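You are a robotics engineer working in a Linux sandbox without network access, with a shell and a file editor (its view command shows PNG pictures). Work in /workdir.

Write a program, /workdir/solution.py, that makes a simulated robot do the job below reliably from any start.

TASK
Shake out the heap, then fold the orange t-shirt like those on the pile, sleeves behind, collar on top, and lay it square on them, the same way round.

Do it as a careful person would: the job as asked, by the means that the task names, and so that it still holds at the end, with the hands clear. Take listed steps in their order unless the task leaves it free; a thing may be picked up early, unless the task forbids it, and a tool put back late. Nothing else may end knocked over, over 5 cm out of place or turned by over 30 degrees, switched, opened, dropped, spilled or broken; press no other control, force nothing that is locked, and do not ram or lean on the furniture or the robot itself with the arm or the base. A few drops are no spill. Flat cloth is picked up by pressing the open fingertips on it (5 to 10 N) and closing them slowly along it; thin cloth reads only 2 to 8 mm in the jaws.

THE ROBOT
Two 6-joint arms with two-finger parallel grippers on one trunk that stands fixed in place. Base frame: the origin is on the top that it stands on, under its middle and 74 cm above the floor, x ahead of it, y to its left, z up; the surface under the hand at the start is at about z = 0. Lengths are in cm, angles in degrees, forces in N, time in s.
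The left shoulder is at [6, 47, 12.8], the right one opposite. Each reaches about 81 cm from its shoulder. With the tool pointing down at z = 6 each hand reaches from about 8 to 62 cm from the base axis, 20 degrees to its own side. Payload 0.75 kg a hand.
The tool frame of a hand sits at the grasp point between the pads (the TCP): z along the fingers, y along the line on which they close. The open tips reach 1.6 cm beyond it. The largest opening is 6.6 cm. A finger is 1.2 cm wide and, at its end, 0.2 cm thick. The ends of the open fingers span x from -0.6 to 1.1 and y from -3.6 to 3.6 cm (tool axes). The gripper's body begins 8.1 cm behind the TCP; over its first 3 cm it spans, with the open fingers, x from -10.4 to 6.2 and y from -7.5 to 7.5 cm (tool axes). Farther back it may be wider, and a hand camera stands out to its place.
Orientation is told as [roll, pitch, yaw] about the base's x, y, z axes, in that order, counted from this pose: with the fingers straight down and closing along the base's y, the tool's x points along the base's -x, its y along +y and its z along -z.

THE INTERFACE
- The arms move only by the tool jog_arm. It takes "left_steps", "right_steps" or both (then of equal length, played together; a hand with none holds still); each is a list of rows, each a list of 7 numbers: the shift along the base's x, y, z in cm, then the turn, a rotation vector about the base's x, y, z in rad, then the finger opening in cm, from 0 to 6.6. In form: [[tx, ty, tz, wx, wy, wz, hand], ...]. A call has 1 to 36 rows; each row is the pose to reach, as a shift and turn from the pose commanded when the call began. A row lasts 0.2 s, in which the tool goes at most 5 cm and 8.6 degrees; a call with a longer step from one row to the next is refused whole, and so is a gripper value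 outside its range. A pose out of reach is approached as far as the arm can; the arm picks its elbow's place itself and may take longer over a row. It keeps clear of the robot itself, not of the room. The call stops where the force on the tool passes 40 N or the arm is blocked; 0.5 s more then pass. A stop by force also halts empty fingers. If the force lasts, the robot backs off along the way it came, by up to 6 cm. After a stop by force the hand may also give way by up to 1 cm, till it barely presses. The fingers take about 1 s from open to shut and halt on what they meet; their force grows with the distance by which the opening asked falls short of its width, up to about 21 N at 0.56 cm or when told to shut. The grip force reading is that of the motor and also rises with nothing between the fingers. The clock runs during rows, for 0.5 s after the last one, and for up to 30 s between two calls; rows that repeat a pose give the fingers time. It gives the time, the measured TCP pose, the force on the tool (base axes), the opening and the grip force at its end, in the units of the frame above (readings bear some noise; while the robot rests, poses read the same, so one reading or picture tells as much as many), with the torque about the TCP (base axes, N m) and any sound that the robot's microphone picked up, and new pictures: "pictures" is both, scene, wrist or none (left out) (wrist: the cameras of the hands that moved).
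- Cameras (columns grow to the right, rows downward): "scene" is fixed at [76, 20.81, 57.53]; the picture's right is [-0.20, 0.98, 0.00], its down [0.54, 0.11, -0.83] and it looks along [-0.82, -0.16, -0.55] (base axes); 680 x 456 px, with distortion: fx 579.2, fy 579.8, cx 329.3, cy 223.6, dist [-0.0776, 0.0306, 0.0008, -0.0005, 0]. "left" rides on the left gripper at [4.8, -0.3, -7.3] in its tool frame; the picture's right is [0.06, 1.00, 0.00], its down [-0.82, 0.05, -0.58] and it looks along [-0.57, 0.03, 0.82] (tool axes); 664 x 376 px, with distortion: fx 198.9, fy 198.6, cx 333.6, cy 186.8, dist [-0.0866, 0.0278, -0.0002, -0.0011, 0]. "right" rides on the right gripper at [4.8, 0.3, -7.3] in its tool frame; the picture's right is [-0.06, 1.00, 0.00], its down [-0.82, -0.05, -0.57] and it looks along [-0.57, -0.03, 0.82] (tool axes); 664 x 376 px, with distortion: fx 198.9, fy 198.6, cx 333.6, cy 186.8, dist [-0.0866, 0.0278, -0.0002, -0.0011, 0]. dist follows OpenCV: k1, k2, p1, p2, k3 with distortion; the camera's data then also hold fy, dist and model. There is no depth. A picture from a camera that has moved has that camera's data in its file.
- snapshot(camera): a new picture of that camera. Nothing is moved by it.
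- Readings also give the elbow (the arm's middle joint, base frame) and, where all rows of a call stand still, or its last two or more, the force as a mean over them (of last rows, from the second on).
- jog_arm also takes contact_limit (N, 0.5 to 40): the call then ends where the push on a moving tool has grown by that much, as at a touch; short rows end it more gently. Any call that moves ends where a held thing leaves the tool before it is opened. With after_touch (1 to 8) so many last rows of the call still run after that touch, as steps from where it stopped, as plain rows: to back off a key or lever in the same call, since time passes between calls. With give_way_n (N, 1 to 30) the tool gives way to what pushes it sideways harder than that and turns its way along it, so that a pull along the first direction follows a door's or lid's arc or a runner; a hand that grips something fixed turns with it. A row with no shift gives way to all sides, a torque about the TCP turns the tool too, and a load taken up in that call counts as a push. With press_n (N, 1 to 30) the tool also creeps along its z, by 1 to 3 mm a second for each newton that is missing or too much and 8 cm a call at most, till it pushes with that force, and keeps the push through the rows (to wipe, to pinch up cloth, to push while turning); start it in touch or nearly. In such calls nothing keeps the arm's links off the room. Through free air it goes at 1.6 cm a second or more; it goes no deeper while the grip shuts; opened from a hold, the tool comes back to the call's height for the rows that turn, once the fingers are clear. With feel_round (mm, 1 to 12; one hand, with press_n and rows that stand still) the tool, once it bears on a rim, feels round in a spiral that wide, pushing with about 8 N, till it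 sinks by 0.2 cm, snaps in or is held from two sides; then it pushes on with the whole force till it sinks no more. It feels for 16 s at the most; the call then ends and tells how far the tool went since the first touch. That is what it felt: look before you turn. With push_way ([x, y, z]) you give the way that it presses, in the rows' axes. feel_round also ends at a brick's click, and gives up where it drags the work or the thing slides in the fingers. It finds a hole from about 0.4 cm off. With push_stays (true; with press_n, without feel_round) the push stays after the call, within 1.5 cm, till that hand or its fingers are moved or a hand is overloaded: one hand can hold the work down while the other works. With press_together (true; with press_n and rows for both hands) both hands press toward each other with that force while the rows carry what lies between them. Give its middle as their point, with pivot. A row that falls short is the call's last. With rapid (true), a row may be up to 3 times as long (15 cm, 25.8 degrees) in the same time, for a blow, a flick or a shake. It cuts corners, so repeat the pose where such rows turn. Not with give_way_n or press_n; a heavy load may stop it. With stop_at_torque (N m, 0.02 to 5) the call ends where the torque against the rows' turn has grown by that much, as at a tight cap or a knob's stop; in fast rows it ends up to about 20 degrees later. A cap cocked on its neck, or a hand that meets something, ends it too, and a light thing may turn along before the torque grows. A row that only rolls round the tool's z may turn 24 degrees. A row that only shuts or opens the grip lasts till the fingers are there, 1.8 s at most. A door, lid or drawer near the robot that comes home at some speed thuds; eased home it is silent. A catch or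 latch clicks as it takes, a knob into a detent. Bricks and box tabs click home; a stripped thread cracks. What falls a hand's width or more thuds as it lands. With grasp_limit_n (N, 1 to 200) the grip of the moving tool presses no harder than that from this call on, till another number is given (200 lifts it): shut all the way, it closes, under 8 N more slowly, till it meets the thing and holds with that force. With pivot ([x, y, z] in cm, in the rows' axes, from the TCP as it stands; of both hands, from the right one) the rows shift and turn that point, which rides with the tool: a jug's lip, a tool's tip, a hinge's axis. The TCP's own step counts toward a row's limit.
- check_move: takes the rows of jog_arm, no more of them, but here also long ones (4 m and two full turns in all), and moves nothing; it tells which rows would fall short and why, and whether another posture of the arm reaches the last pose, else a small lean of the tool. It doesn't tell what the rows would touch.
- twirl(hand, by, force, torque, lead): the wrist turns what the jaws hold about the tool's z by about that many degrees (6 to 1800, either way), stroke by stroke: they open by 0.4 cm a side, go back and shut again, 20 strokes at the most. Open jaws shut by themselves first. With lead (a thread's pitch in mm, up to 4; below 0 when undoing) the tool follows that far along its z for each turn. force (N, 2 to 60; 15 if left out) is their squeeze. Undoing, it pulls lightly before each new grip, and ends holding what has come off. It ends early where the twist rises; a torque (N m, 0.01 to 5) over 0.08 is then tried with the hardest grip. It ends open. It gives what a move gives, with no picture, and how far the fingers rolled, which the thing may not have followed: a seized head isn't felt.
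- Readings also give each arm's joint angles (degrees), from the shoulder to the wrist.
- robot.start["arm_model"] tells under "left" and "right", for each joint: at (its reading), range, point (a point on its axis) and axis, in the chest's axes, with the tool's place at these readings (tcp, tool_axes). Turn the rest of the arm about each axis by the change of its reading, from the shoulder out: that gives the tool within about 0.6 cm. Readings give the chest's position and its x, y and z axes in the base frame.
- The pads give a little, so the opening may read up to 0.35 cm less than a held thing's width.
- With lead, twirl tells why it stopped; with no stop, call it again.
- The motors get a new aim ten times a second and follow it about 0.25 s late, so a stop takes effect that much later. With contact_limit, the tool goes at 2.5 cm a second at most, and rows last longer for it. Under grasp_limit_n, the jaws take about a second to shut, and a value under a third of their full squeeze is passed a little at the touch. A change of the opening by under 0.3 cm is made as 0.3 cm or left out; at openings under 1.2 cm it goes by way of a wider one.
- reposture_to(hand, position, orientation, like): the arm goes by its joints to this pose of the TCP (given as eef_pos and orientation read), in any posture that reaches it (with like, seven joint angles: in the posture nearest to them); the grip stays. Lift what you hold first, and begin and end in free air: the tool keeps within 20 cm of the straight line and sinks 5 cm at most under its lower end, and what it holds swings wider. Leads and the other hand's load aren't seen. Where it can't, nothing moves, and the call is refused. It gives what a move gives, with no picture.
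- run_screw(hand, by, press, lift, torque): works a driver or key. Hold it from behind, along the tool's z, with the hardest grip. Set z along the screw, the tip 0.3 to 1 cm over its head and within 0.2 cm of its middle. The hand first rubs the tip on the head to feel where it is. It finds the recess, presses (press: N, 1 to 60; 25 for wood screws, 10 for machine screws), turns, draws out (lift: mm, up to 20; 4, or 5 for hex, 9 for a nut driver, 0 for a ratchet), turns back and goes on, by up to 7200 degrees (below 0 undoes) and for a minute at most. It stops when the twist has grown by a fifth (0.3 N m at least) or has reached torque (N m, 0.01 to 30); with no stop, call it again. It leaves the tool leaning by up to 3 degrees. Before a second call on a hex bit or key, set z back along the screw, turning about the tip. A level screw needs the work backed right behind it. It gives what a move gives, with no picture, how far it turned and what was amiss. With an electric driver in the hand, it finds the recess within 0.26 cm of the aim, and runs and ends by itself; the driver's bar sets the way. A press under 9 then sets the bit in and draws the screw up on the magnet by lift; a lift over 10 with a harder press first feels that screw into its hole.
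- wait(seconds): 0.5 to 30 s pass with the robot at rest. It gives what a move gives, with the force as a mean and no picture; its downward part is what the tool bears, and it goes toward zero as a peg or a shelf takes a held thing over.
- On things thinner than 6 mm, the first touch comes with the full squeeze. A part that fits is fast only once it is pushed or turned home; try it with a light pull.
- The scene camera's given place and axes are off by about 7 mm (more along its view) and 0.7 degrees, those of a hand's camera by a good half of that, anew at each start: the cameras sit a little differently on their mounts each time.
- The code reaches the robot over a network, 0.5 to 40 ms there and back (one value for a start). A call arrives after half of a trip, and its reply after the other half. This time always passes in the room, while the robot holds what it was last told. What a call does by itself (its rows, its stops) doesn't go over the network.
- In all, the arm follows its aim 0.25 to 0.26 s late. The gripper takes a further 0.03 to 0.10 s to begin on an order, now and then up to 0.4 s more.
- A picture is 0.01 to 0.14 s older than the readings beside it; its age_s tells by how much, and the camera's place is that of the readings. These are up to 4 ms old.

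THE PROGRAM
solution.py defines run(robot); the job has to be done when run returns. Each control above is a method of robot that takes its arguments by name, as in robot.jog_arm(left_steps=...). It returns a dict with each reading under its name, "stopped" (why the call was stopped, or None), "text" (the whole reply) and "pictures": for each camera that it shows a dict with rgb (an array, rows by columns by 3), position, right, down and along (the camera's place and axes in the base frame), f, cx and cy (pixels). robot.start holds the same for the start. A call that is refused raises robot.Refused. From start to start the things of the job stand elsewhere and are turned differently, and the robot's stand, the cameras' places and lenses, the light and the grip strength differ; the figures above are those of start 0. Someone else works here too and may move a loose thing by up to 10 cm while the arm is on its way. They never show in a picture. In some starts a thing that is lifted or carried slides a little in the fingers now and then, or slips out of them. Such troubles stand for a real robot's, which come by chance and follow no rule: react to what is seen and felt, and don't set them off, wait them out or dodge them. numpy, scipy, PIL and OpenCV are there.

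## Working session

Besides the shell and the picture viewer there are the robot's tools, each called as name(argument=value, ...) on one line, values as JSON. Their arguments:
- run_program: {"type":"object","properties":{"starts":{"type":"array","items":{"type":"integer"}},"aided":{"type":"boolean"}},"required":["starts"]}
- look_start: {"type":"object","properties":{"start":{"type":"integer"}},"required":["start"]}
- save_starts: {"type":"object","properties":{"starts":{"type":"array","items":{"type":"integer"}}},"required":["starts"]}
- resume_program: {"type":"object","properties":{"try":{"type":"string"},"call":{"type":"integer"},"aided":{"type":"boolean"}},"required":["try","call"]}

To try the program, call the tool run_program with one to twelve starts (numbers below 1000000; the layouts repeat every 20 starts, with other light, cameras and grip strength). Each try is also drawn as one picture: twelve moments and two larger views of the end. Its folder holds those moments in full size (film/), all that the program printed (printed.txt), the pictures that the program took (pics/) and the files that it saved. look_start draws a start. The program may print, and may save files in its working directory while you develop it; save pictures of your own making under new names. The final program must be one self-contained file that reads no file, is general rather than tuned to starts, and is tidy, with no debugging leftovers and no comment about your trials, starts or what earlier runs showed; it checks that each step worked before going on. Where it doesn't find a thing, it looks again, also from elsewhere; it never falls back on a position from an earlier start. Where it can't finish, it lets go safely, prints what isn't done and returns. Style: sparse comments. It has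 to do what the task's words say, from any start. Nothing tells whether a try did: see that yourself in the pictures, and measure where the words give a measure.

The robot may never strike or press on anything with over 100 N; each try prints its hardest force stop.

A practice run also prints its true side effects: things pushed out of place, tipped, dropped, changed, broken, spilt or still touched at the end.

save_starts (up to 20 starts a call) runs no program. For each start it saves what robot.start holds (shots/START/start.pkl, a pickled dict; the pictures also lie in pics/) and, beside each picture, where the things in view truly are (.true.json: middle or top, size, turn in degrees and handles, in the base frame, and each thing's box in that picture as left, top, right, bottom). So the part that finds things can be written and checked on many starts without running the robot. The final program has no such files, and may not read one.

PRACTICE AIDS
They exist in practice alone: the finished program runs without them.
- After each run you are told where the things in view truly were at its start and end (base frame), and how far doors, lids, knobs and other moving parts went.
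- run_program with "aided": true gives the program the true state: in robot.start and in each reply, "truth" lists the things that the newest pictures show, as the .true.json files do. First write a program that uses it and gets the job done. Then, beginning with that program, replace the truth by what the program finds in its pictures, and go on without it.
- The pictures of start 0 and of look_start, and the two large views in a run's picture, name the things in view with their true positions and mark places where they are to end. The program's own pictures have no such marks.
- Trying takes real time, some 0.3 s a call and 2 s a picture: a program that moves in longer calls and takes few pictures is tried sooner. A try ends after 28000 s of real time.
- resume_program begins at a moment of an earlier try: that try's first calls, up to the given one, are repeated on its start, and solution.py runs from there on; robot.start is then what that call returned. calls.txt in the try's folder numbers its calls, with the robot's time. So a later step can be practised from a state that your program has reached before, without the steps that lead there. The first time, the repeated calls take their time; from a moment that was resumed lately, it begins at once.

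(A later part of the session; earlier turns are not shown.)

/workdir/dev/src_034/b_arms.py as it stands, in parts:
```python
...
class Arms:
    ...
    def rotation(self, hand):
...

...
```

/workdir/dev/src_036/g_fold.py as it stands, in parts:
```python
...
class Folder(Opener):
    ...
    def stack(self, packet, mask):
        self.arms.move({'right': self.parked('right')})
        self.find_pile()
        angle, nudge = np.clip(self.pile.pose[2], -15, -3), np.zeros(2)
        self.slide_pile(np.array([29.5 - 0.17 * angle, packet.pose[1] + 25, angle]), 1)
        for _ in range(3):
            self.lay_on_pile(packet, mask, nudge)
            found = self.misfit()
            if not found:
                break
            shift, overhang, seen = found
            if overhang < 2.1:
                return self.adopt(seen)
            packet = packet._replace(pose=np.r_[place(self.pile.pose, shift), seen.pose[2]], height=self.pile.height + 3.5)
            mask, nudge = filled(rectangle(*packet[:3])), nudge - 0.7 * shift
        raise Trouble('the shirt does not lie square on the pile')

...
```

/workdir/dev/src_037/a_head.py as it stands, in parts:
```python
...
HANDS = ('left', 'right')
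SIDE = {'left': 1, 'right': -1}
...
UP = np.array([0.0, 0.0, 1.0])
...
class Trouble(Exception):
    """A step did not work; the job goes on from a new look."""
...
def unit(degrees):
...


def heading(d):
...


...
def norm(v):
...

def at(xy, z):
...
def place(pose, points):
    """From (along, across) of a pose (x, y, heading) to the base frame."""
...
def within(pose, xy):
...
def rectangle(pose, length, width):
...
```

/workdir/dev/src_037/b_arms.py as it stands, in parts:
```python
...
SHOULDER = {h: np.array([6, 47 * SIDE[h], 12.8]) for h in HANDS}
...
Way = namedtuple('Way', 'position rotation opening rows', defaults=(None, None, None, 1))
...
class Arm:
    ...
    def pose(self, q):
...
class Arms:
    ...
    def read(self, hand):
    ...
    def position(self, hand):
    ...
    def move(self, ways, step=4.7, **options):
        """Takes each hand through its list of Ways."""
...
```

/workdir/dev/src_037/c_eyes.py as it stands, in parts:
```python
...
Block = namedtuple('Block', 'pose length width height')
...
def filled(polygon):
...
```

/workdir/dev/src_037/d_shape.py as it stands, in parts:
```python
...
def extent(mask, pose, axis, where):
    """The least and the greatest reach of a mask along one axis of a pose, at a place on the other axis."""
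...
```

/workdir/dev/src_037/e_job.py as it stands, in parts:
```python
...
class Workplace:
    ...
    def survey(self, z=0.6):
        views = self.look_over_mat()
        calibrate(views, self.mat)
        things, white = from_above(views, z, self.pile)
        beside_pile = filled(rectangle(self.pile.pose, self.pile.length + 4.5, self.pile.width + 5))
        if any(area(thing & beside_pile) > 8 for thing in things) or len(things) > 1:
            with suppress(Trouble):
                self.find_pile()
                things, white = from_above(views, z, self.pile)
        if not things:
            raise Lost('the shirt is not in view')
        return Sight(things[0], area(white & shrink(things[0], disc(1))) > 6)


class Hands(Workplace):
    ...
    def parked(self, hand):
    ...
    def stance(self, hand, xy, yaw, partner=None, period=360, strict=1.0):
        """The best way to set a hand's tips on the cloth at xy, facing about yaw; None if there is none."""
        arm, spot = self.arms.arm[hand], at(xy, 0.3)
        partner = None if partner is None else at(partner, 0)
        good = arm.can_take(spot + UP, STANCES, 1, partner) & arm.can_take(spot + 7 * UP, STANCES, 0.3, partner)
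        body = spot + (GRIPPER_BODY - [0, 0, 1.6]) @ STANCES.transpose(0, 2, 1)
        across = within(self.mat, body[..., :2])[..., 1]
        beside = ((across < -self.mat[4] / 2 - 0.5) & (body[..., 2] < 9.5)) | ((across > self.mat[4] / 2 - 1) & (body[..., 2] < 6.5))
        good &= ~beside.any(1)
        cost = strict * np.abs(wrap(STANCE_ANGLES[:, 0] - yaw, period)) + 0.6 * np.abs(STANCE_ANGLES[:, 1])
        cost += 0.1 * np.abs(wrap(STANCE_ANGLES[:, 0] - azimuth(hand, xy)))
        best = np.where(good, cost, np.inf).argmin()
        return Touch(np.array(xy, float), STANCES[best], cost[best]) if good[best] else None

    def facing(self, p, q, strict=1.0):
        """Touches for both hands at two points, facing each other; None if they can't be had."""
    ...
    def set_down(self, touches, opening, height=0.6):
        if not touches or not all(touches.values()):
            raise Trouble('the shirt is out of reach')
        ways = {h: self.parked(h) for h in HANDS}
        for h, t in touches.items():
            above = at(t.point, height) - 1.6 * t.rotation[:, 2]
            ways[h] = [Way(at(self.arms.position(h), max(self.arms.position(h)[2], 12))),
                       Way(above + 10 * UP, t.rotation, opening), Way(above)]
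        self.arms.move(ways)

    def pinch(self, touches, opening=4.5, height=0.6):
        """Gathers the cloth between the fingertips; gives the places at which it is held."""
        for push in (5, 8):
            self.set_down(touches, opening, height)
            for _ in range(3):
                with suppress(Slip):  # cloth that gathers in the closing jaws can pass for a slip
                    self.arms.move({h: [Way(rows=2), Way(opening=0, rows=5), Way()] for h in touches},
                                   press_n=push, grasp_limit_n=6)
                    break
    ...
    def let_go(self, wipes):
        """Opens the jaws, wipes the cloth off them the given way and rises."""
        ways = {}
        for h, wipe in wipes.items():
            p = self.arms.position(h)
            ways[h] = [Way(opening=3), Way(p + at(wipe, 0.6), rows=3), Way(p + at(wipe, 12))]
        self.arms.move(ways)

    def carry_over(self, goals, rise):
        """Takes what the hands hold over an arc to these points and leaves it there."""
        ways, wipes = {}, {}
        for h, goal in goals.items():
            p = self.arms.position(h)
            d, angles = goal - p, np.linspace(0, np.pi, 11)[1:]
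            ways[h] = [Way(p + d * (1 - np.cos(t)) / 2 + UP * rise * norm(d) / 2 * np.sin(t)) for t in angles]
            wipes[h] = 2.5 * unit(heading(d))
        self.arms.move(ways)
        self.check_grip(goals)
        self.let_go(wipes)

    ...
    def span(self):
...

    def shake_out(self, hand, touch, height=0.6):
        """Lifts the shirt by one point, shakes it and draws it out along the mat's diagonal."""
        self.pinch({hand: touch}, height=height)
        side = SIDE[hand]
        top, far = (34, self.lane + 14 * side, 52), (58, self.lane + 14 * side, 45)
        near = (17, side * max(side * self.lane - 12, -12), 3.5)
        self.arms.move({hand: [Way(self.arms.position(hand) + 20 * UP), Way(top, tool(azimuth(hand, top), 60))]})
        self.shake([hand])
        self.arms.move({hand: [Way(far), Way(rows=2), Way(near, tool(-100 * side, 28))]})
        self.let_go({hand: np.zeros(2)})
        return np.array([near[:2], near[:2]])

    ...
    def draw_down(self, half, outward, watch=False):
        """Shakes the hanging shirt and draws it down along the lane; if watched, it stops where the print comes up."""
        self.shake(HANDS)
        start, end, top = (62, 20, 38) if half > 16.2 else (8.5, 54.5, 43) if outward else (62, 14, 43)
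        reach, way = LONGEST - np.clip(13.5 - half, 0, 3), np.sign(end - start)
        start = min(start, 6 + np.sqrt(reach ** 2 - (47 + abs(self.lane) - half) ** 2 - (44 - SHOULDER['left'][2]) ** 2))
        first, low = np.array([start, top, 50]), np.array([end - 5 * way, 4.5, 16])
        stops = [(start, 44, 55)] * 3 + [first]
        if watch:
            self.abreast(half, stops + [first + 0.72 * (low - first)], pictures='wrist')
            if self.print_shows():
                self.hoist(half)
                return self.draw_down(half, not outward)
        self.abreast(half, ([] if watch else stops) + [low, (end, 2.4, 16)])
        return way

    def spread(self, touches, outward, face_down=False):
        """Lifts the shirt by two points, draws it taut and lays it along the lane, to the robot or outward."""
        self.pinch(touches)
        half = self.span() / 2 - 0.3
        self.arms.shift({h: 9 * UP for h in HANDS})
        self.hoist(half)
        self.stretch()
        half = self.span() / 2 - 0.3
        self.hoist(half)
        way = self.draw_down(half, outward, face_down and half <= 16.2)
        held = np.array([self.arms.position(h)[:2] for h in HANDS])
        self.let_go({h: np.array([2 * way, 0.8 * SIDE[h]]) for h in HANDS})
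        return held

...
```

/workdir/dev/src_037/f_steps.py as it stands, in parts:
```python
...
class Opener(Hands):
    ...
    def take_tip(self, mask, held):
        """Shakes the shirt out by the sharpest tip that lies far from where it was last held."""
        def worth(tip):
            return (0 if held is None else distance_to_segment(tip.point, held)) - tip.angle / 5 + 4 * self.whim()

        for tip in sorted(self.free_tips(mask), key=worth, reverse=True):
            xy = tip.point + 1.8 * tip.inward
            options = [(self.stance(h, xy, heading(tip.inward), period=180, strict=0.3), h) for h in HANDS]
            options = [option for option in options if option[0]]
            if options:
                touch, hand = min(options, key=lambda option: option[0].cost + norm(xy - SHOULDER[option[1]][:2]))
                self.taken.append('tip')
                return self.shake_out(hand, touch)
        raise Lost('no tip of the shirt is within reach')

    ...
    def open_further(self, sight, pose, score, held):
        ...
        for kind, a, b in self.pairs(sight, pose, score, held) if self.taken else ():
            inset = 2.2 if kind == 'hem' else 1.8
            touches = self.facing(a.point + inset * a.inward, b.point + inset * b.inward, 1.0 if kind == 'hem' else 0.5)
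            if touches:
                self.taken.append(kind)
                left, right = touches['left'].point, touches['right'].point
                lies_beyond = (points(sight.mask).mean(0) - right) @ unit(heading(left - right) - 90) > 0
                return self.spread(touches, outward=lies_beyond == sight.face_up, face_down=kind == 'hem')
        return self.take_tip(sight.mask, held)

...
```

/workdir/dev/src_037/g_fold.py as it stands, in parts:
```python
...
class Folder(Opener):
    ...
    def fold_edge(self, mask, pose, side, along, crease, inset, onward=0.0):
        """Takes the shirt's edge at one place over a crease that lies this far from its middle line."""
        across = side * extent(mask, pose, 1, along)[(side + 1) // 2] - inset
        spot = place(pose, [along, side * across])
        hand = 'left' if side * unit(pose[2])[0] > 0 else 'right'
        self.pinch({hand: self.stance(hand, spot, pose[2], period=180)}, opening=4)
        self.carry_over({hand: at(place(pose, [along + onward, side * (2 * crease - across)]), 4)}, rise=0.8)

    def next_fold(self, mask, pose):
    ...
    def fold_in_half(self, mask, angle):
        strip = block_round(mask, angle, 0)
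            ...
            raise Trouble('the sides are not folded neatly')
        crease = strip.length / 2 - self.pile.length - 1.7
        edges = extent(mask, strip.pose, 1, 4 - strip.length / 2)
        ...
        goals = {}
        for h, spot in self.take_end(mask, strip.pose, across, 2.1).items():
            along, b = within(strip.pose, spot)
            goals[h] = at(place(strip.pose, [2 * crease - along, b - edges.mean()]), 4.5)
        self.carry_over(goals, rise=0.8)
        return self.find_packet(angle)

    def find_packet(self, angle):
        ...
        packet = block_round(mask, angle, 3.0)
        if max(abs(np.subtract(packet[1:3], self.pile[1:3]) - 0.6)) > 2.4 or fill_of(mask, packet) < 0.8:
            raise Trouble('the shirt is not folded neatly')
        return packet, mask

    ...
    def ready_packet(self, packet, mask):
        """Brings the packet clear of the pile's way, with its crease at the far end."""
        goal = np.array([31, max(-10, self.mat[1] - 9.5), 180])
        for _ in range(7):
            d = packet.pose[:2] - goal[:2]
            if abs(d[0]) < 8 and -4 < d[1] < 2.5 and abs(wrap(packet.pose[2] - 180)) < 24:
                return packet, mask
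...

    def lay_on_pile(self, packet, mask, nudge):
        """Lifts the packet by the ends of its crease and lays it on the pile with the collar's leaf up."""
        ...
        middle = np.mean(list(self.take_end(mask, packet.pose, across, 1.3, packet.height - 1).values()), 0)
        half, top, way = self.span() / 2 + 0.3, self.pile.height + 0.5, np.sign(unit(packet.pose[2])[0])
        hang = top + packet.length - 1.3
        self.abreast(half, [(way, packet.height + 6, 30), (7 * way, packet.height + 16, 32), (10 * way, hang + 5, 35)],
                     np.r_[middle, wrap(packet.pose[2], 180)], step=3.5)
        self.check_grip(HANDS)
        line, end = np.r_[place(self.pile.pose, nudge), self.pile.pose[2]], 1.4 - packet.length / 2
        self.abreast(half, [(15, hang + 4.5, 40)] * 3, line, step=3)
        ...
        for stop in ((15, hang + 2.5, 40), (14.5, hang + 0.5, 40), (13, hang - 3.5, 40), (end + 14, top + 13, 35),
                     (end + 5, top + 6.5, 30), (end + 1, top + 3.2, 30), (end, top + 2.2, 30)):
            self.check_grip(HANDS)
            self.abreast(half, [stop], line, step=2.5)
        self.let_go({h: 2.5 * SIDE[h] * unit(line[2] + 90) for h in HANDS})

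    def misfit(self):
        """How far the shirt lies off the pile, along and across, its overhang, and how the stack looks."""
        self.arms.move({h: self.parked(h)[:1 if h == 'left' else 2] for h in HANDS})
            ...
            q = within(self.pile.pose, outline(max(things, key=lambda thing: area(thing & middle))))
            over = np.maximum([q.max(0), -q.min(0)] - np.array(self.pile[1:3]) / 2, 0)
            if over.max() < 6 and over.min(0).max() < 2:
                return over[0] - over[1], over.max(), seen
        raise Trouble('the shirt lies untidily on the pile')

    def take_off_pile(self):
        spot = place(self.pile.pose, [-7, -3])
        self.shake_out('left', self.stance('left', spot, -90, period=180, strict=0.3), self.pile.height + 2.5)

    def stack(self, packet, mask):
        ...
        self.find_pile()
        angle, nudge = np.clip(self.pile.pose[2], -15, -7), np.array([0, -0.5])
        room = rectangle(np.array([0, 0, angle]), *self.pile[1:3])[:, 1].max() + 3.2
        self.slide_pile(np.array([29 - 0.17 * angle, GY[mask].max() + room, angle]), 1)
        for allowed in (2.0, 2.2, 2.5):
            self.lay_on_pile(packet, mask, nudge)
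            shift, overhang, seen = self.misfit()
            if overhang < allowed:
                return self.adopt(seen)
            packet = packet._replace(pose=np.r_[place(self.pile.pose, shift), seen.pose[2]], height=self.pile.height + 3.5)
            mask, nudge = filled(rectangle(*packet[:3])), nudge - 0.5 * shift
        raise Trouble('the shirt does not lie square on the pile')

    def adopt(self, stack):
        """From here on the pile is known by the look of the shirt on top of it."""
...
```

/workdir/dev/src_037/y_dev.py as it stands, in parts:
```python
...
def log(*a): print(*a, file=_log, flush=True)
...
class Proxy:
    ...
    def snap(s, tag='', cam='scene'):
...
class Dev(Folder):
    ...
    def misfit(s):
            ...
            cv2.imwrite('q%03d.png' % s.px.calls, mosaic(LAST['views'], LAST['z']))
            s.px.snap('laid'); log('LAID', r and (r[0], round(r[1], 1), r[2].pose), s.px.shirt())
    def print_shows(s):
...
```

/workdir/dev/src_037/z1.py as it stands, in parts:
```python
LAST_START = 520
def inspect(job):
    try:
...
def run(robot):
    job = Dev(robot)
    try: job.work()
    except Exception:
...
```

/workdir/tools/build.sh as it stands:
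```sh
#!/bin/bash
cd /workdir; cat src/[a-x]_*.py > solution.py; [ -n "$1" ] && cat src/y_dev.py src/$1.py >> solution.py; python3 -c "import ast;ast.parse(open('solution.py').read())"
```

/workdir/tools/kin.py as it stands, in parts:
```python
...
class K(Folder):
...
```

View /workdir/v/b.png

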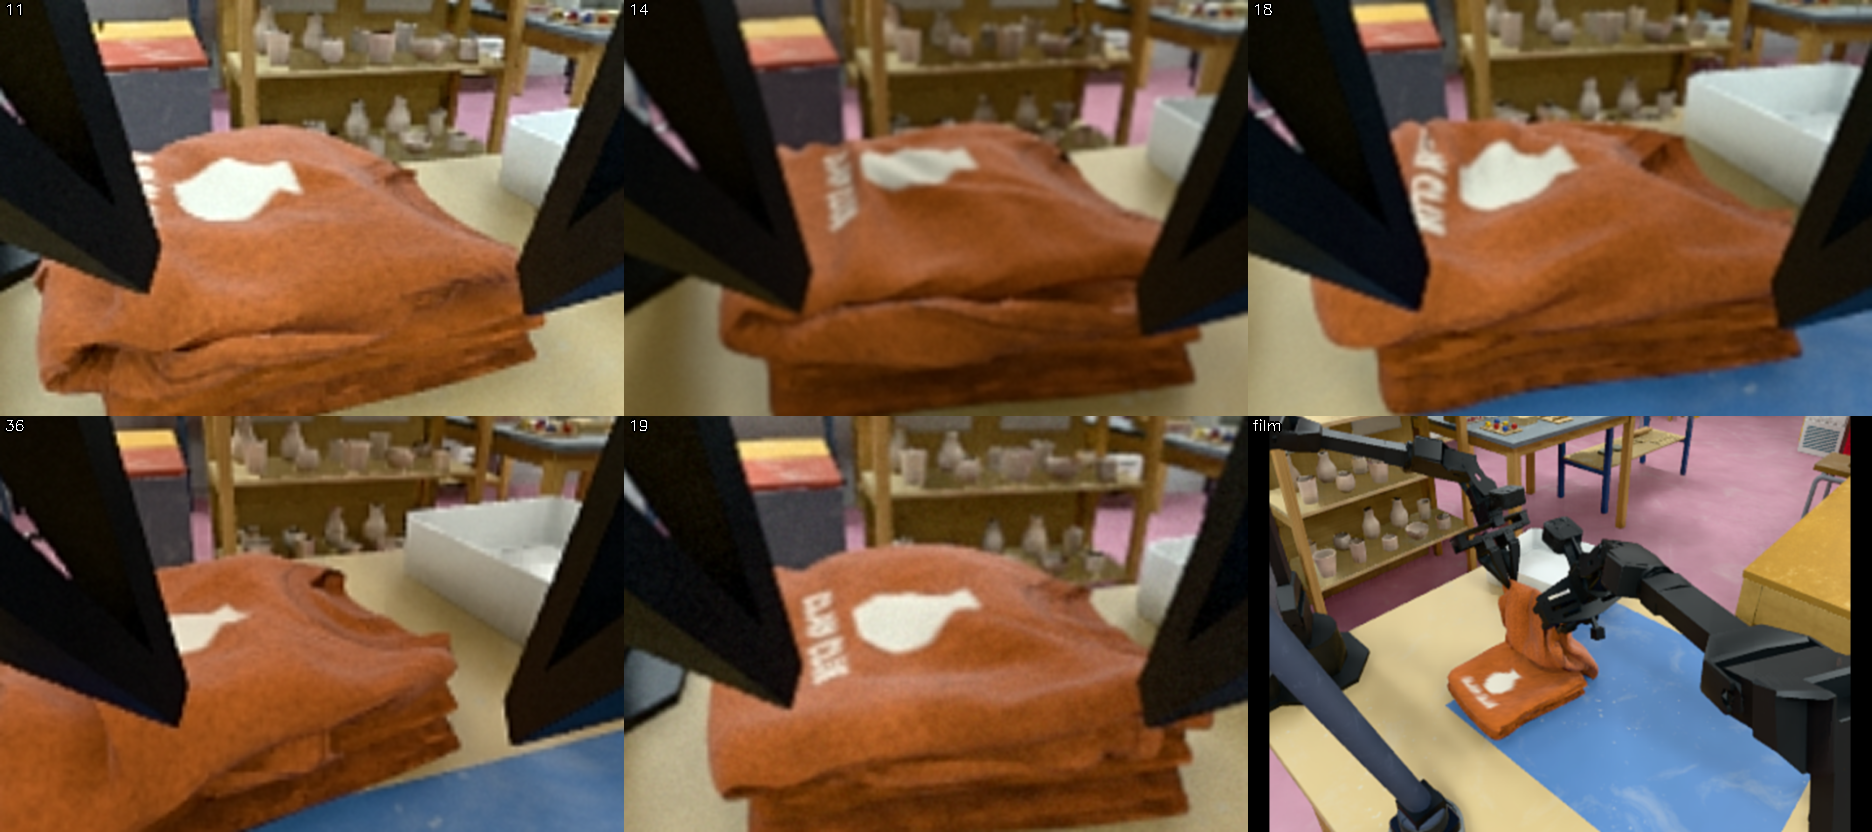

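```bash
cd /workdir && for k in 18 19 23 36 5 33; do echo "== $k"; grep -E '^(SURVEY.*fill|TROUBLE)' runs/037_start$k/log.txt | awk '$4<520 || $1=="TROUBLE"' | cut -c1-100; done; C=10 S=.9 python3 tools/sides.py 037:18:89:3 037:19:82:6 037:23:98:5 037:36:125:6
```

```text
== 18
SURVEY o092 area 404 up 0 [38.9 -5.9  5.1] [21.9 20.9] fill 0.88 (0.29, 6.1)
SURVEY o097 area 407 up 0 [30.2 -9.  -9.3] [21.4 21.4] fill 0.89 (0.28, 5.1)
TROUBLE Trouble('the shirt is not folded neatly')
SURVEY o206 area 389 up 0 [27.8 -7.1  0. ] [22.6 19. ] fill 0.90 (0.26, 6.4)
SURVEY o211 area 356 up 0 [ 30.1 -10.8  -2.6] [22.6 18.1] fill 0.87 (0.25, 6.3)
== 19
SURVEY o097 area 384 up 0 [39.8 -2.1 -0.8] [20.9 19.8] fill 0.93 (0.29, 6.2)
SURVEY o102 area 393 up 0 [ 32.  -11.3  -3.5] [22.3 19.3] fill 0.91 (0.28, 5.3)
SURVEY o107 area 391 up 0 [ 30.7 -10.2   5.9] [20.4 21.1] fill 0.91 (0.28, 4.7)
SURVEY o112 area 375 up 0 [ 31.7 -11.2  36.9] [21.7 19.5] fill 0.89 (0.27, 4.8)
SURVEY o117 area 379 up 0 [ 30.8 -10.2  15.8] [22.  19.4] fill 0.89 (0.27, 4.7)
== 23
SURVEY o108 area 384 up 0 [38.5 -1.6  2.5] [22.4 19. ] fill 0.91 (0.28, 7.4)
SURVEY o113 area 388 up 0 [ 32.1 -10.    0.2] [23.1 18.8] fill 0.89 (0.28, 6.3)
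SURVEY o118 area 391 up 0 [30.5 -9.6 -7.7] [19.7 22.9] fill 0.87 (0.28, 5.9)
SURVEY o123 area 376 up 0 [ 29.7  -9.9 -23. ] [23.6 17.9] fill 0.89 (0.27, 6.4)
== 36
SURVEY o132 area 388 up 0 [38.8 -5.3  3.3] [21.7 19.6] fill 0.91 (0.29, 5.5)
SURVEY o137 area 394 up 0 [ 32.  -11.5   1.3] [22.3 19.8] fill 0.89 (0.3, 5.5)
SURVEY o142 area 393 up 0 [ 31.2 -10.2 -13.5] [20.7 21.5] fill 0.88 (0.29, 5.3)
SURVEY o147 area 380 up 0 [ 29.5 -10.1  43.5] [19.4 22. ] fill 0.89 (0.28, 5.8)
SURVEY o152 area 395 up 0 [ 30.9 -10.9 -11.3] [22.4 19.7] fill 0.89 (0.29, 6.0)
== 5
SURVEY o090 area 358 up 0 [27.4 -0.8  0.7] [22.1 18.6] fill 0.87 (0.25, 5.8)
SURVEY o095 area 348 up 0 [30.8 -8.2  1.2] [22.4 18. ] fill 0.86 (0.24, 5.2)
TROUBLE Slip('the jaws catch no cloth')
TROUBLE Trouble('the shirt could not be spread out flat')
TROUBLE Trouble('the pile is not in view')
TROUBLE Trouble('the pile is not in view')
TROUBLE Trouble('the pile is not in view')
== 33
SURVEY o079 area 418 up 0 [27.6 -2.3  2.1] [22.4 21.5] fill 0.87 (0.29, 5.9)
SURVEY o084 area 405 up 0 [30.9 -8.7  0.9] [22.7 21.1] fill 0.85 (0.28, 5.1)
TROUBLE Slip('the jaws catch no cloth')
TROUBLE Trouble('the shirt could not be spread out flat')
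```

View /workdir/v/b.png

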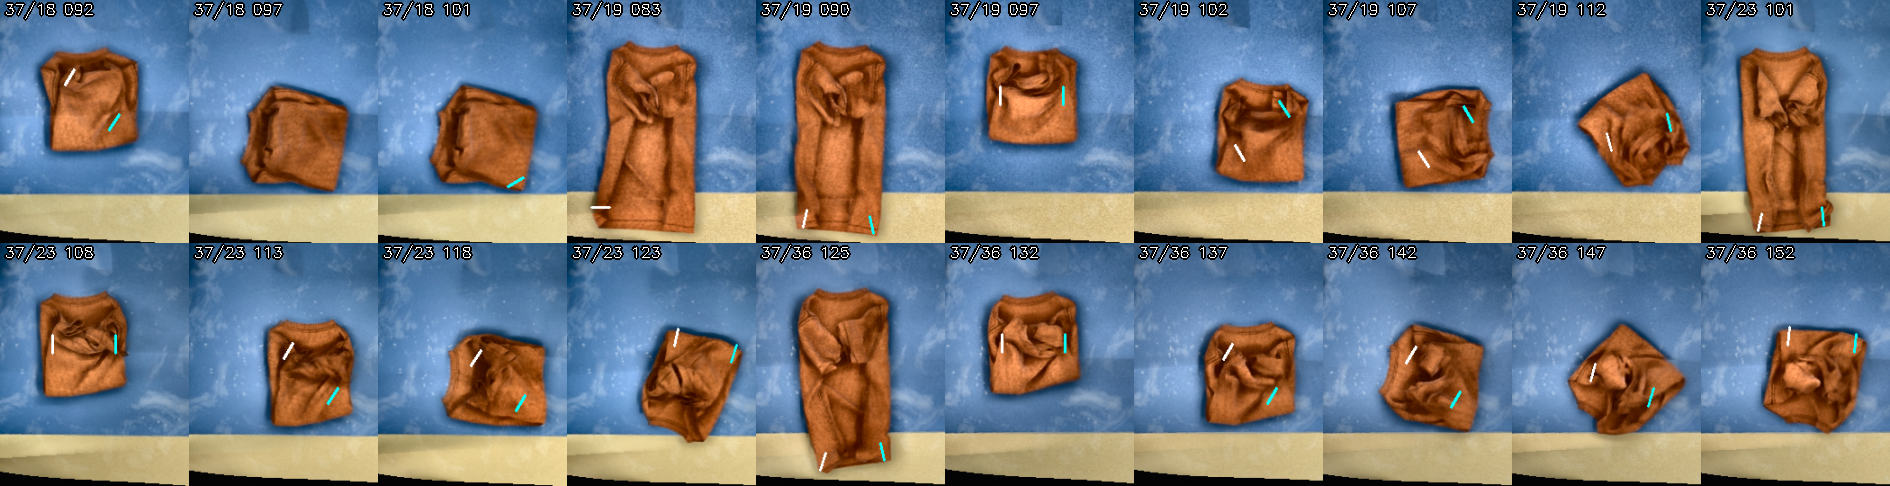

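```bash
cd /workdir && python3 - <<'E'
import re
def sub(f, a, b):
    s=open(f).read(); assert s.count(a)==1,(f,a,s.count(a)); open(f,'w').write(s.replace(a,b))
e='src/e_job.py'; g='src/g_fold.py'; f='src/f_steps.py'
sub(e,"(across < -self.mat[4] / 2 - 0.5)","(across < -self.mat[4] / 2 - 2)")
sub(e,'''        ways = {h: self.parked(h) for h in HANDS}
        for h, t in touches.items():
            above = at(t.point, height) - 1.6 * t.rotation[:, 2]
            ways[h] = [Way(at(self.arms.position(h), max(self.arms.position(h)[2], 12))),
                       Way(above + 10 * UP, t.rotation, opening), Way(above)]
        self.arms.move(ways)

    def pinch(self, touches, opening=4.5, height=0.6):
        """Gathers the cloth between the fingertips; gives the places at which it is held."""
        for push in (5, 8):
            self.set_down(touches, opening, height)
            for _ in range(3):
                with suppress(Slip):  # cloth that gathers in the closing jaws can pass for a slip
                    self.arms.move({h: [Way(rows=2), Way(opening=0, rows=5), Way()] for h in touches},
''','''        ways, goals = {h: self.parked(h) for h in HANDS}, {}
        for h, t in touches.items():
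            goals[h] = Way(at(t.point, height) - 1.6 * t.rotation[:, 2], t.rotation)
            ways[h] = [Way(at(self.arms.position(h), max(self.arms.position(h)[2], 12))),
                       Way(goals[h].position + 10 * UP, t.rotation, opening), Way(goals[h].position + 3 * UP)]
        self.arms.move(ways)
        self.arms.move({h: [goal] for h, goal in goals.items()}, step=2.5)

    def pinch(self, choices, opening=4.5, height=0.6):
        """Gathers the cloth between the fingertips, at one choice of touches after another; gives the places held."""
        for touches, push in zip(choices, (5, 7, 8)):
            self.set_down(touches, opening, height)
            for _ in range(3):
                with suppress(Slip):  # cloth that gathers in the closing jaws can pass for a slip
                    self.arms.move({h: [Way(rows=3), Way(opening=0, rows=5), Way()] for h in touches},
''')
sub(e,'''            p = self.arms.position(h)
            ways[h] = [Way(opening=3), Way(p + at(wipe, 0.6), rows=3), Way(p + at(wipe, 12))]
''','''            p, share = self.arms.position(h), 1.5 / max(norm(wipe), 1.5)
            # The hand gives way as it opens, so that the rear finger does not shove the cloth into a wave.
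            ways[h] = [Way(p + at(share * wipe, 0.3), opening=3, rows=3), Way(p + at(wipe, 0.8), rows=4), Way(p + at(wipe, 12))]
''')
sub(e,"def carry_over(self, goals, rise):","def carry_over(self, goals, wipe):")
sub(e,"UP * rise * norm(d) / 2 * np.sin(t)","UP * 0.4 * norm(d) * np.sin(t)")
sub(e,"wipes[h] = 2.5 * unit(heading(d))","wipes[h] = wipe * unit(heading(d))")
sub(e,'''    def shake_out(self, hand, touch, height=0.6):
        """Lifts the shirt by one point, shakes it and draws it out along the mat's diagonal."""
        self.pinch({hand: touch}, height=height)
''','''    def shake_out(self, hand, choices, height=0.6):
        """Lifts the shirt by one point, shakes it and draws it out along the mat's diagonal."""
        self.pinch([{hand: touch} for touch in choices], height=height)
''')
sub(e,"[low, (end, 2.4, 16)])","[low, (end, V['lay_z'], 16)])")
sub(e,'''    def spread(self, touches, outward, face_down=False):''','''    def spread(self, choices, outward, face_down=False):''')
sub(e,"        self.pinch(touches)\n        half","        self.pinch(choices)\n        half")
sub(e,"np.array([2 * way, 0.8 * SIDE[h]])","np.array([(V['lay_w'] if face_down else 2.5) * way, 0.8 * SIDE[h]])")
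sub(f,'''            xy = tip.point + 1.8 * tip.inward
            options = [(self.stance(h, xy, heading(tip.inward), period=180, strict=0.3), h) for h in HANDS]
            options = [option for option in options if option[0]]
            if options:
                touch, hand = min(options, key=lambda option: option[0].cost + norm(xy - SHOULDER[option[1]][:2]))
                self.taken.append('tip')
                return self.shake_out(hand, touch)
''','''            choices = {h: [self.stance(h, tip.point + inset * tip.inward, heading(tip.inward), period=180, strict=0.3)
                           for inset in (1.8, 3.2)] for h in HANDS}
            able = [h for h in HANDS if choices[h][0]]
            if able:
                hand = min(able, key=lambda h: choices[h][0].cost + norm(tip.point - SHOULDER[h][:2]))
                self.taken.append('tip')
                return self.shake_out(hand, choices[hand])
''')
sub(f,'''            inset = 2.2 if kind == 'hem' else 1.8
            touches = self.facing(a.point + inset * a.inward, b.point + inset * b.inward, 1.0 if kind == 'hem' else 0.5)
            if touches:
                self.taken.append(kind)
                left, right = touches['left'].point, touches['right'].point
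''','''            insets, strict = ((2.2, 3.4), 1.0) if kind == 'hem' else ((1.8, 3.2), 0.5)
            choices = [self.facing(a.point + inset * a.inward, b.point + inset * b.inward, strict) for inset in insets]
            if choices[0]:
                self.taken.append(kind)
                left, right = (choices[0][h].point for h in HANDS)
''')
sub(f,"self.spread(touches, outward","self.spread(choices, outward")
sub(g,'''        across = side * extent(mask, pose, 1, along)[(side + 1) // 2] - inset
        spot = place(pose, [along, side * across])
        hand = 'left' if side * unit(pose[2])[0] > 0 else 'right'
        self.pinch({hand: self.stance(hand, spot, pose[2], period=180)}, opening=4)
        self.carry_over({hand: at(place(pose, [along + onward, side * (2 * crease - across)]), 4)}, rise=0.8)
''','''        edge = extent(mask, pose, 1, along)[(side + 1) // 2]
        hand = 'left' if side * unit(pose[2])[0] > 0 else 'right'
        spots = place(pose, [along, edge - side * inset] + np.array([[0, 0], [0.5, -1.2 * side], [2.5, -1.4 * side]]))
        held = self.pinch([{hand: self.stance(hand, spot, pose[2], period=180)} for spot in spots], opening=4)
        along, across = within(pose, held[hand])
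        self.carry_over({hand: at(place(pose, [along + onward, 2 * side * crease - across]), 4)}, V['side_w'])
''')
sub(g,'''        with suppress(Trouble):
            return self.pinch(self.facing(*place(pose, edge + [inset, 0])), 4, height)
        return self.pinch(self.facing(*place(pose, edge + [inset + 1.5, 0])), 4, height)
''','''        choices = [self.facing(*place(pose, edge + [inset + deeper, 0])) for deeper in (0, 0.8, 1.6, 2.4)]
        return self.pinch([touches for touches in choices if touches], 4, height)
''')
sub(g,"self.pile.length - 1.7","self.pile.length - 2.4")
sub(g,"across, 2.1).items()","across, 1.6).items()")
sub(g,"b - edges.mean()]), 4.5)\n        self.carry_over(goals, rise=0.8)","b - edges.mean()]), V['half_z'])\n        self.carry_over(goals, V['half_w'])")
sub(g,"if max(abs(np.subtract(packet[1:3], self.pile[1:3]) - 0.6)) > 2.4 or","if max(abs(np.subtract(packet[1:3], self.pile[1:3]) - 1.1)) > 2.7 or")
sub(g,"goal = np.array([31, max(-10, self.mat[1] - 9.5), 180])","goal = np.array([31, max(-10, self.mat[1] - 8.5), 180])")
sub(g,"if abs(d[0]) < 8 and -4 < d[1] < 2.5 and","if abs(d[0]) < 8 and max(-4, self.mat[1] - 11 - goal[1]) < d[1] < 2.5 and")
sub(g,"def lay_on_pile(self, packet, mask, nudge):","def lay_on_pile(self, packet, mask):")
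sub(g,'''half, top, way = self.span() / 2 + 0.3, self.pile.height + 0.5, np.sign(unit(packet.pose[2])[0])''','''half, top = self.span() / 2 + 0.3, self.pile.height + 0.5''')
sub(g,"[(way, packet.height + 6, 30), (7 * way, packet.height + 16, 32), (10 * way, hang + 5, 35)]","[(-1, 9, 30), (-7, 19, 32), (-10, hang + 5, 35)]")
sub(g,"np.r_[place(self.pile.pose, nudge), self.pile.pose[2]], 1.4 - packet.length / 2","np.r_[place(self.pile.pose, [0, -0.5]), self.pile.pose[2]], 2.7 - packet.length / 2")
sub(g,"(end + 5, top + 6.5, 30), (end + 1, top + 3.2, 30), (end, top + 2.2, 30)):","(end + 5, top + 6.5, 30), (end + 1, top + V['pile_z'] + 1, 30), (end, top + V['pile_z'], 30)):")
sub(g,"self.let_go({h: 2.5 * SIDE[h] * unit(line[2] + 90) for h in HANDS})","self.let_go({h: place(np.array([0, 0, line[2]]), [-V['pile_w'], SIDE[h]]) for h in HANDS})")
sub(g,'''    def misfit(self):
        """How far the shirt lies off the pile, along and across, its overhang, and how the stack looks."""''','''    def misfit(self):
        """How far the shirt stands out over the pile, and how the stack looks."""''')
sub(g,'''            over = np.maximum([q.max(0), -q.min(0)] - np.array(self.pile[1:3]) / 2, 0)
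            if over.max() < 6 and over.min(0).max() < 2:
                return over[0] - over[1], over.max(), seen
''','''            return (np.abs(q) - np.array(self.pile[1:3]) / 2).max(), seen
''')
sub(g,'''        spot = place(self.pile.pose, [-7, -3])
        self.shake_out('left', self.stance('left', spot, -90, period=180, strict=0.3), self.pile.height + 2.5)
''','''        spots = place(self.pile.pose, [[-6, -3], [-2, 0], [4, 3]])
        self.shake_out('left', [self.stance('left', spot, -90, period=180, strict=0.3) for spot in spots], self.pile.height + 1.5)
''')
sub(g,'''        angle, nudge = np.clip(self.pile.pose[2], -15, -7), np.array([0, -0.5])''','''        angle = np.clip(self.pile.pose[2], -15, -7)''')
sub(g,"[29 - 0.17 * angle,","[29.5 - 0.17 * angle,")
sub(g,'''        for allowed in (2.0, 2.2, 2.5):
            self.lay_on_pile(packet, mask, nudge)
            shift, overhang, seen = self.misfit()
            if overhang < allowed:
                return self.adopt(seen)
            packet = packet._replace(pose=np.r_[place(self.pile.pose, shift), seen.pose[2]], height=self.pile.height + 3.5)
            mask, nudge = filled(rectangle(*packet[:3])), nudge - 0.5 * shift
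        raise Trouble('the shirt does not lie square on the pile')
''','''        self.lay_on_pile(packet, mask)
        overhang, seen = self.misfit()
        if overhang > 2.8:
            raise Trouble('the shirt does not lie square on the pile')
        self.adopt(seen)
''')
sub('src/y_dev.py',"r and (r[0], round(r[1], 1), r[2].pose)","r and (round(r[0], 1), r[1].pose)")
s=open('src/y_dev.py').read()
s+='''    def let_go(s, wipes):
        import sys
        who = sys._getframe(1).f_code.co_name
        if who == 'lay_on_pile' or (who == 'carry_over' and len(wipes) == 2):
            s.px.snap('pre_' + who); s.px.snap('preL_' + who, 'left')
        return super().let_go(wipes)
'''
open('src/y_dev.py','w').write(s)
sub('src/z1.py',"LAST_START = 520\n",'''LAST_START = 380
VARIANTS = [dict(lay_z=2.4, lay_w=4.5, side_w=4.5, half_z=4.5, half_w=7, pile_z=2.2, pile_w=4),
            dict(lay_z=3.4, lay_w=3.0, side_w=3.0, half_z=5.5, half_w=5, pile_z=3.5, pile_w=2),
            dict(lay_z=3.4, lay_w=4.5, side_w=6.0, half_z=5.5, half_w=8, pile_z=3.5, pile_w=4)]
def variant():
    import fcntl
    try:
        with open('/tmp/variant_counter', 'a+') as f:
            fcntl.flock(f, fcntl.LOCK_EX); f.seek(0); n = len(f.read()); f.write('x')
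    except Exception: n = int(time.time() * 1000)
    return n
V = {}
''')
sub('src/z1.py',"    job = Dev(robot)\n","    k = variant(); k = k if k else int(abs(robot.start['left_eef_pos'][0]) * 100); V.update(VARIANTS[k % len(VARIANTS)]); log('VARIANT', k % len(VARIANTS), k, os.getcwd())\n    job = Dev(robot)\n")
E
rm -f /tmp/variant_counter; tools/build.sh z1; cat tools/kin.py; cat tools/fake.py | head -60
```

```text
exec(open('/workdir/tools/fake.py').read())
import traceback
class K(Folder):
    def survey(s,z=.6):
        s.look_over_mat(); m=s.script.pop(0) if len(s.script)>1 else s.script[0]; return Sight(m,False)
    def misfit(s): return np.zeros(2),0,s.pile
    def print_shows(s): return rng.random()<.5
    def find_pile(s): s.look({'left': at(s.pile.pose[:2]-[7,0],37)})
    def slide_packet(s,packet,goal):
        d=goal[:2]-packet.pose[:2]; turn=np.clip(wrap(goal[2]-packet.pose[2]),-90,90) if norm(d)<9 else 0
        s.script=[filled(rectangle(np.r_[goal[:2],packet.pose[2]+turn],22.5,19))]; return super().slide_packet(packet,goal)
rng=np.random.default_rng(0)
for mat,pile in (((32,-7.5),(25.5,26.5,12)),((42,2.5),(32.6,45.7,11)),((42,-7.5),(31.8,26.6,22)),((42,-7.5),(35.4,35,-20)),((42,2.5),(31.5,34.9,22))):
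  for ang in (0,180):
    j=K(Proxy(Fake())); j.mat=np.r_[mat,0,48,55]; j.pile=Block(np.array(pile,float),22.2,18.3,3.6); BAD.clear()
    for a in j.arms.arm.values(): a.offsets=rng.normal(size=6)*[1.5,.6,.6,5,2,2]
    j.make_room()
    pose=np.array([35.5,j.lane,ang]); flat=filled(place(pose,PATTERN)); strip=filled(rectangle(pose,43.5,19))
    try:
        j.script=[flat]; sight=j.survey()
        j.shake_out('left',j.stance('left',(30,0),0)); j.shake_out('right',j.stance('right',(30,0),0))
        j.open_further(sight,pose,.7,None); j.taken=['tip']; j.open_further(sight,pose,.7,None); assert j.taken[-1]=='hem'
        for w in (21,14,9):
            for o in (0,1): j.spread(j.facing(np.array([20,j.lane+w]),np.array([20,j.lane-w])),o,w==14)
        t0=j.arms.reading['t']
        a,b=within(pose,np.dstack([GX,GY])).transpose(2,0,1)
        j.script=[flat&~((a<0)&(b>9.5)),flat&~((a<0)&(abs(b)>9.5)),flat&~((a<0)&(abs(b)>9.5))&(b<9.5),strip,filled(rectangle(np.r_[place(pose,[10.5,0]),ang],22.5,19))]
        j.stack(*j.ready_packet(*j.fold_in_half(j.fold_sides(flat,pose),ang))); t1=j.arms.reading['t']; j.lay_on_pile(Block(j.pile.pose,22,18,7),filled(rectangle(j.pile.pose,22,18)),np.zeros(2)); j.take_off_pile(); j.arms.move({"left":[Way(opening=0)]}); j.put_down(); j.put_pile_back()
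        print(mat,pile,ang,'t',round(t1-t0),BAD[:3])
    except Exception: print(mat,pile,ang,traceback.format_exc()[-700:])
# kinematic stand-in: checks row limits and joint continuity
import sys,pickle,glob,os,time
os.makedirs('/tmp/fake',exist_ok=True); src=open('/workdir/solution.py').read(); os.chdir('/tmp/fake')
if os.path.exists('log.txt'): os.remove('log.txt')
exec(src)
BAD=[]
class Fake:
    class Refused(Exception): pass
    def __init__(s,k=3):
        s.start=pickle.load(open(f'/workdir/shots/{k}/start.pkl','rb')); s.s=dict(s.start); s.s['pictures']={}
    def jog_arm(s,**kw):
        r=dict(s.s); k=3 if kw.get('rapid') else 1
        f=sys._getframe(2)
        while f.f_code.co_name in ('move','shift','abreast','play'): f=f.f_back
        for h in HANDS:
            rows=kw.get(h+'_steps')
            if rows is None: continue
            a=np.array(rows); assert 1<=len(a)<=36
            assert norm(np.diff(np.r_[np.zeros((1,3)),a[:,:3]],axis=0)).max()<=5*k
            Rs=Rotation.from_rotvec(np.r_[np.zeros((1,3)),a[:,3:6]]); assert np.degrees((Rs[1:]*Rs[:-1].inv()).magnitude()).max()<=8.6*k
            R0=Rotation.from_euler('xyz',r[h+'_orientation'],degrees=True)
            P=r[h+'_eef_pos']+np.r_[np.zeros((1,3)),a[:,:3]]; R=(Rs*R0).as_matrix()@FINGERS_DOWN; A=Arm(h)
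            q=A.joints(P,R); good=A.can_take(P,R,-0.9)
            if not good[1:].all(): i=good[1:].argmin()+1; BAD.append((f.f_code.co_name,'infeasible',h,P[i].round(),q[i].round()))
            if np.abs(np.diff(q,axis=0)).max()>45: i=np.abs(np.diff(q,axis=0)).max(1).argmax(); BAD.append((f.f_code.co_name,'jump',h,P[i].round(),q[i].round(),q[i+1].round()))
            r[h+'_eef_pos']=list(r[h+'_eef_pos']+a[-1,:3]); r[h+'_orientation']=list((Rs[-1]*R0).as_euler('xyz',degrees=True)); r[h+'_gripper_width']=max(.4,round(a[-1,6],1))
        r['t']+=len(a)*.2+.5; r['text']='t:'; s.s=r; return r
def fake_look(s,spots,inward=0,lean=0):
    s.arms.move({h:[Way(p,tool(-inward*SIDE[h],lean),6.6)] for h,p in spots.items()}); return []
Workplace.look=fake_look
```

```bash
cd /workdir && python3 - <<'E'
s=open('tools/kin.py').read()
s=s.replace("def misfit(s): return np.zeros(2),0,s.pile","def misfit(s): return 0,s.pile")
s=s.replace("j.shake_out('left',j.stance('left',(30,0),0)); j.shake_out('right',j.stance('right',(30,0),0))","j.shake_out('left',[j.stance('left',(30,0),0)]); j.shake_out('right',[j.stance('right',(30,0),0)])")
s=s.replace("j.spread(j.facing(np.array([20,j.lane+w]),np.array([20,j.lane-w])),o,w==14)","j.spread([j.facing(np.array([20,j.lane+w]),np.array([20,j.lane-w]))],o,w==14)")
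s=s.replace(" j.lay_on_pile(Block(j.pile.pose,22,18,7),filled(rectangle(j.pile.pose,22,18)),np.zeros(2));","")
s=s.replace("rng=np.random.default_rng(0)","rng=np.random.default_rng(0); V=globals().get('V',{}); V.update(globals().get('VARIANTS',[{}])[-1])")
s=s.replace("class K(Folder):","class K(Folder):\n    def let_go(s,w):\n        super().let_go(w); who=sys._getframe(1).f_code.co_name\n        if len(sys.argv)>1 and len(w)==2: print('   ',who,*[(s.arms.position(h).round(),np.round(s.arms.reading[h+'_orientation'])) for h in w])")
open('tools/kin.py','w').write(s)
E
time python3 tools/kin.py; python3 tools/kin.py v | grep -v spread | head -12
```

```text
(32, -7.5) (25.5, 26.5, 12) 0 t 196 []
(32, -7.5) (25.5, 26.5, 12) 180 t 152 []
(42, 2.5) (32.6, 45.7, 11) 0 t 187 []
(42, 2.5) (32.6, 45.7, 11) 180 t 156 []
(42, -7.5) (31.8, 26.6, 22) 0 t 174 []
(42, -7.5) (31.8, 26.6, 22) 180 t 131 []
(42, -7.5) (35.4, 35, -20) 0 t 176 []
(42, -7.5) (35.4, 35, -20) 180 t 145 []
(42, 2.5) (31.5, 34.9, 22) 0 t 174 []
(42, 2.5) (31.5, 34.9, 22) 180 t 143 []
    carry_over (array([58., -2., 18.]), array([  28.,  -51., -100.])) (array([ 58., -17.,  17.]), array([ -1., -34.,  88.]))
    lay_on_pile (array([19., 23., 20.]), array([ -1., -30., -92.])) (array([17.,  5., 20.]), array([ 12., -26.,  74.]))
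(32, -7.5) (25.5, 26.5, 12) 0 t 196 []
    carry_over (array([13., -2., 17.]), array([-12., -49., -80.])) (array([ 13., -17.,  17.]), array([ -4., -23.,  89.]))
    lay_on_pile (array([19., 24., 20.]), array([ -0., -32., -91.])) (array([17.,  6., 20.]), array([  1., -28.,  78.]))
(32, -7.5) (25.5, 26.5, 12) 180 t 152 []
    carry_over (array([58.,  7., 17.]), array([ 14., -35., -88.])) (array([58., -7., 18.]), array([-17., -28.,  97.]))
    lay_on_pile (array([19., 27., 20.]), array([ -2., -32., -89.])) (array([17.,  9., 20.]), array([  7., -21.,  87.]))
(42, 2.5) (32.6, 45.7, 11) 0 t 187 []
    carry_over (array([13.,  7., 17.]), array([-13., -36., -81.])) (array([13., -7., 18.]), array([ 14., -31.,  88.]))
    lay_on_pile (array([19., 27., 20.]), array([ -2., -40., -88.])) (array([17.,  9., 20.]), array([ 24., -25.,  80.]))
(42, 2.5) (32.6, 45.7, 11) 180 t 156 []
real	0m26.596s
user	0m26.497s
sys	0m0.136s
```

```bash
cd /workdir && rm -f /tmp/variant_counter; cp -r src dev/src_038
```

```text
(no output)
```

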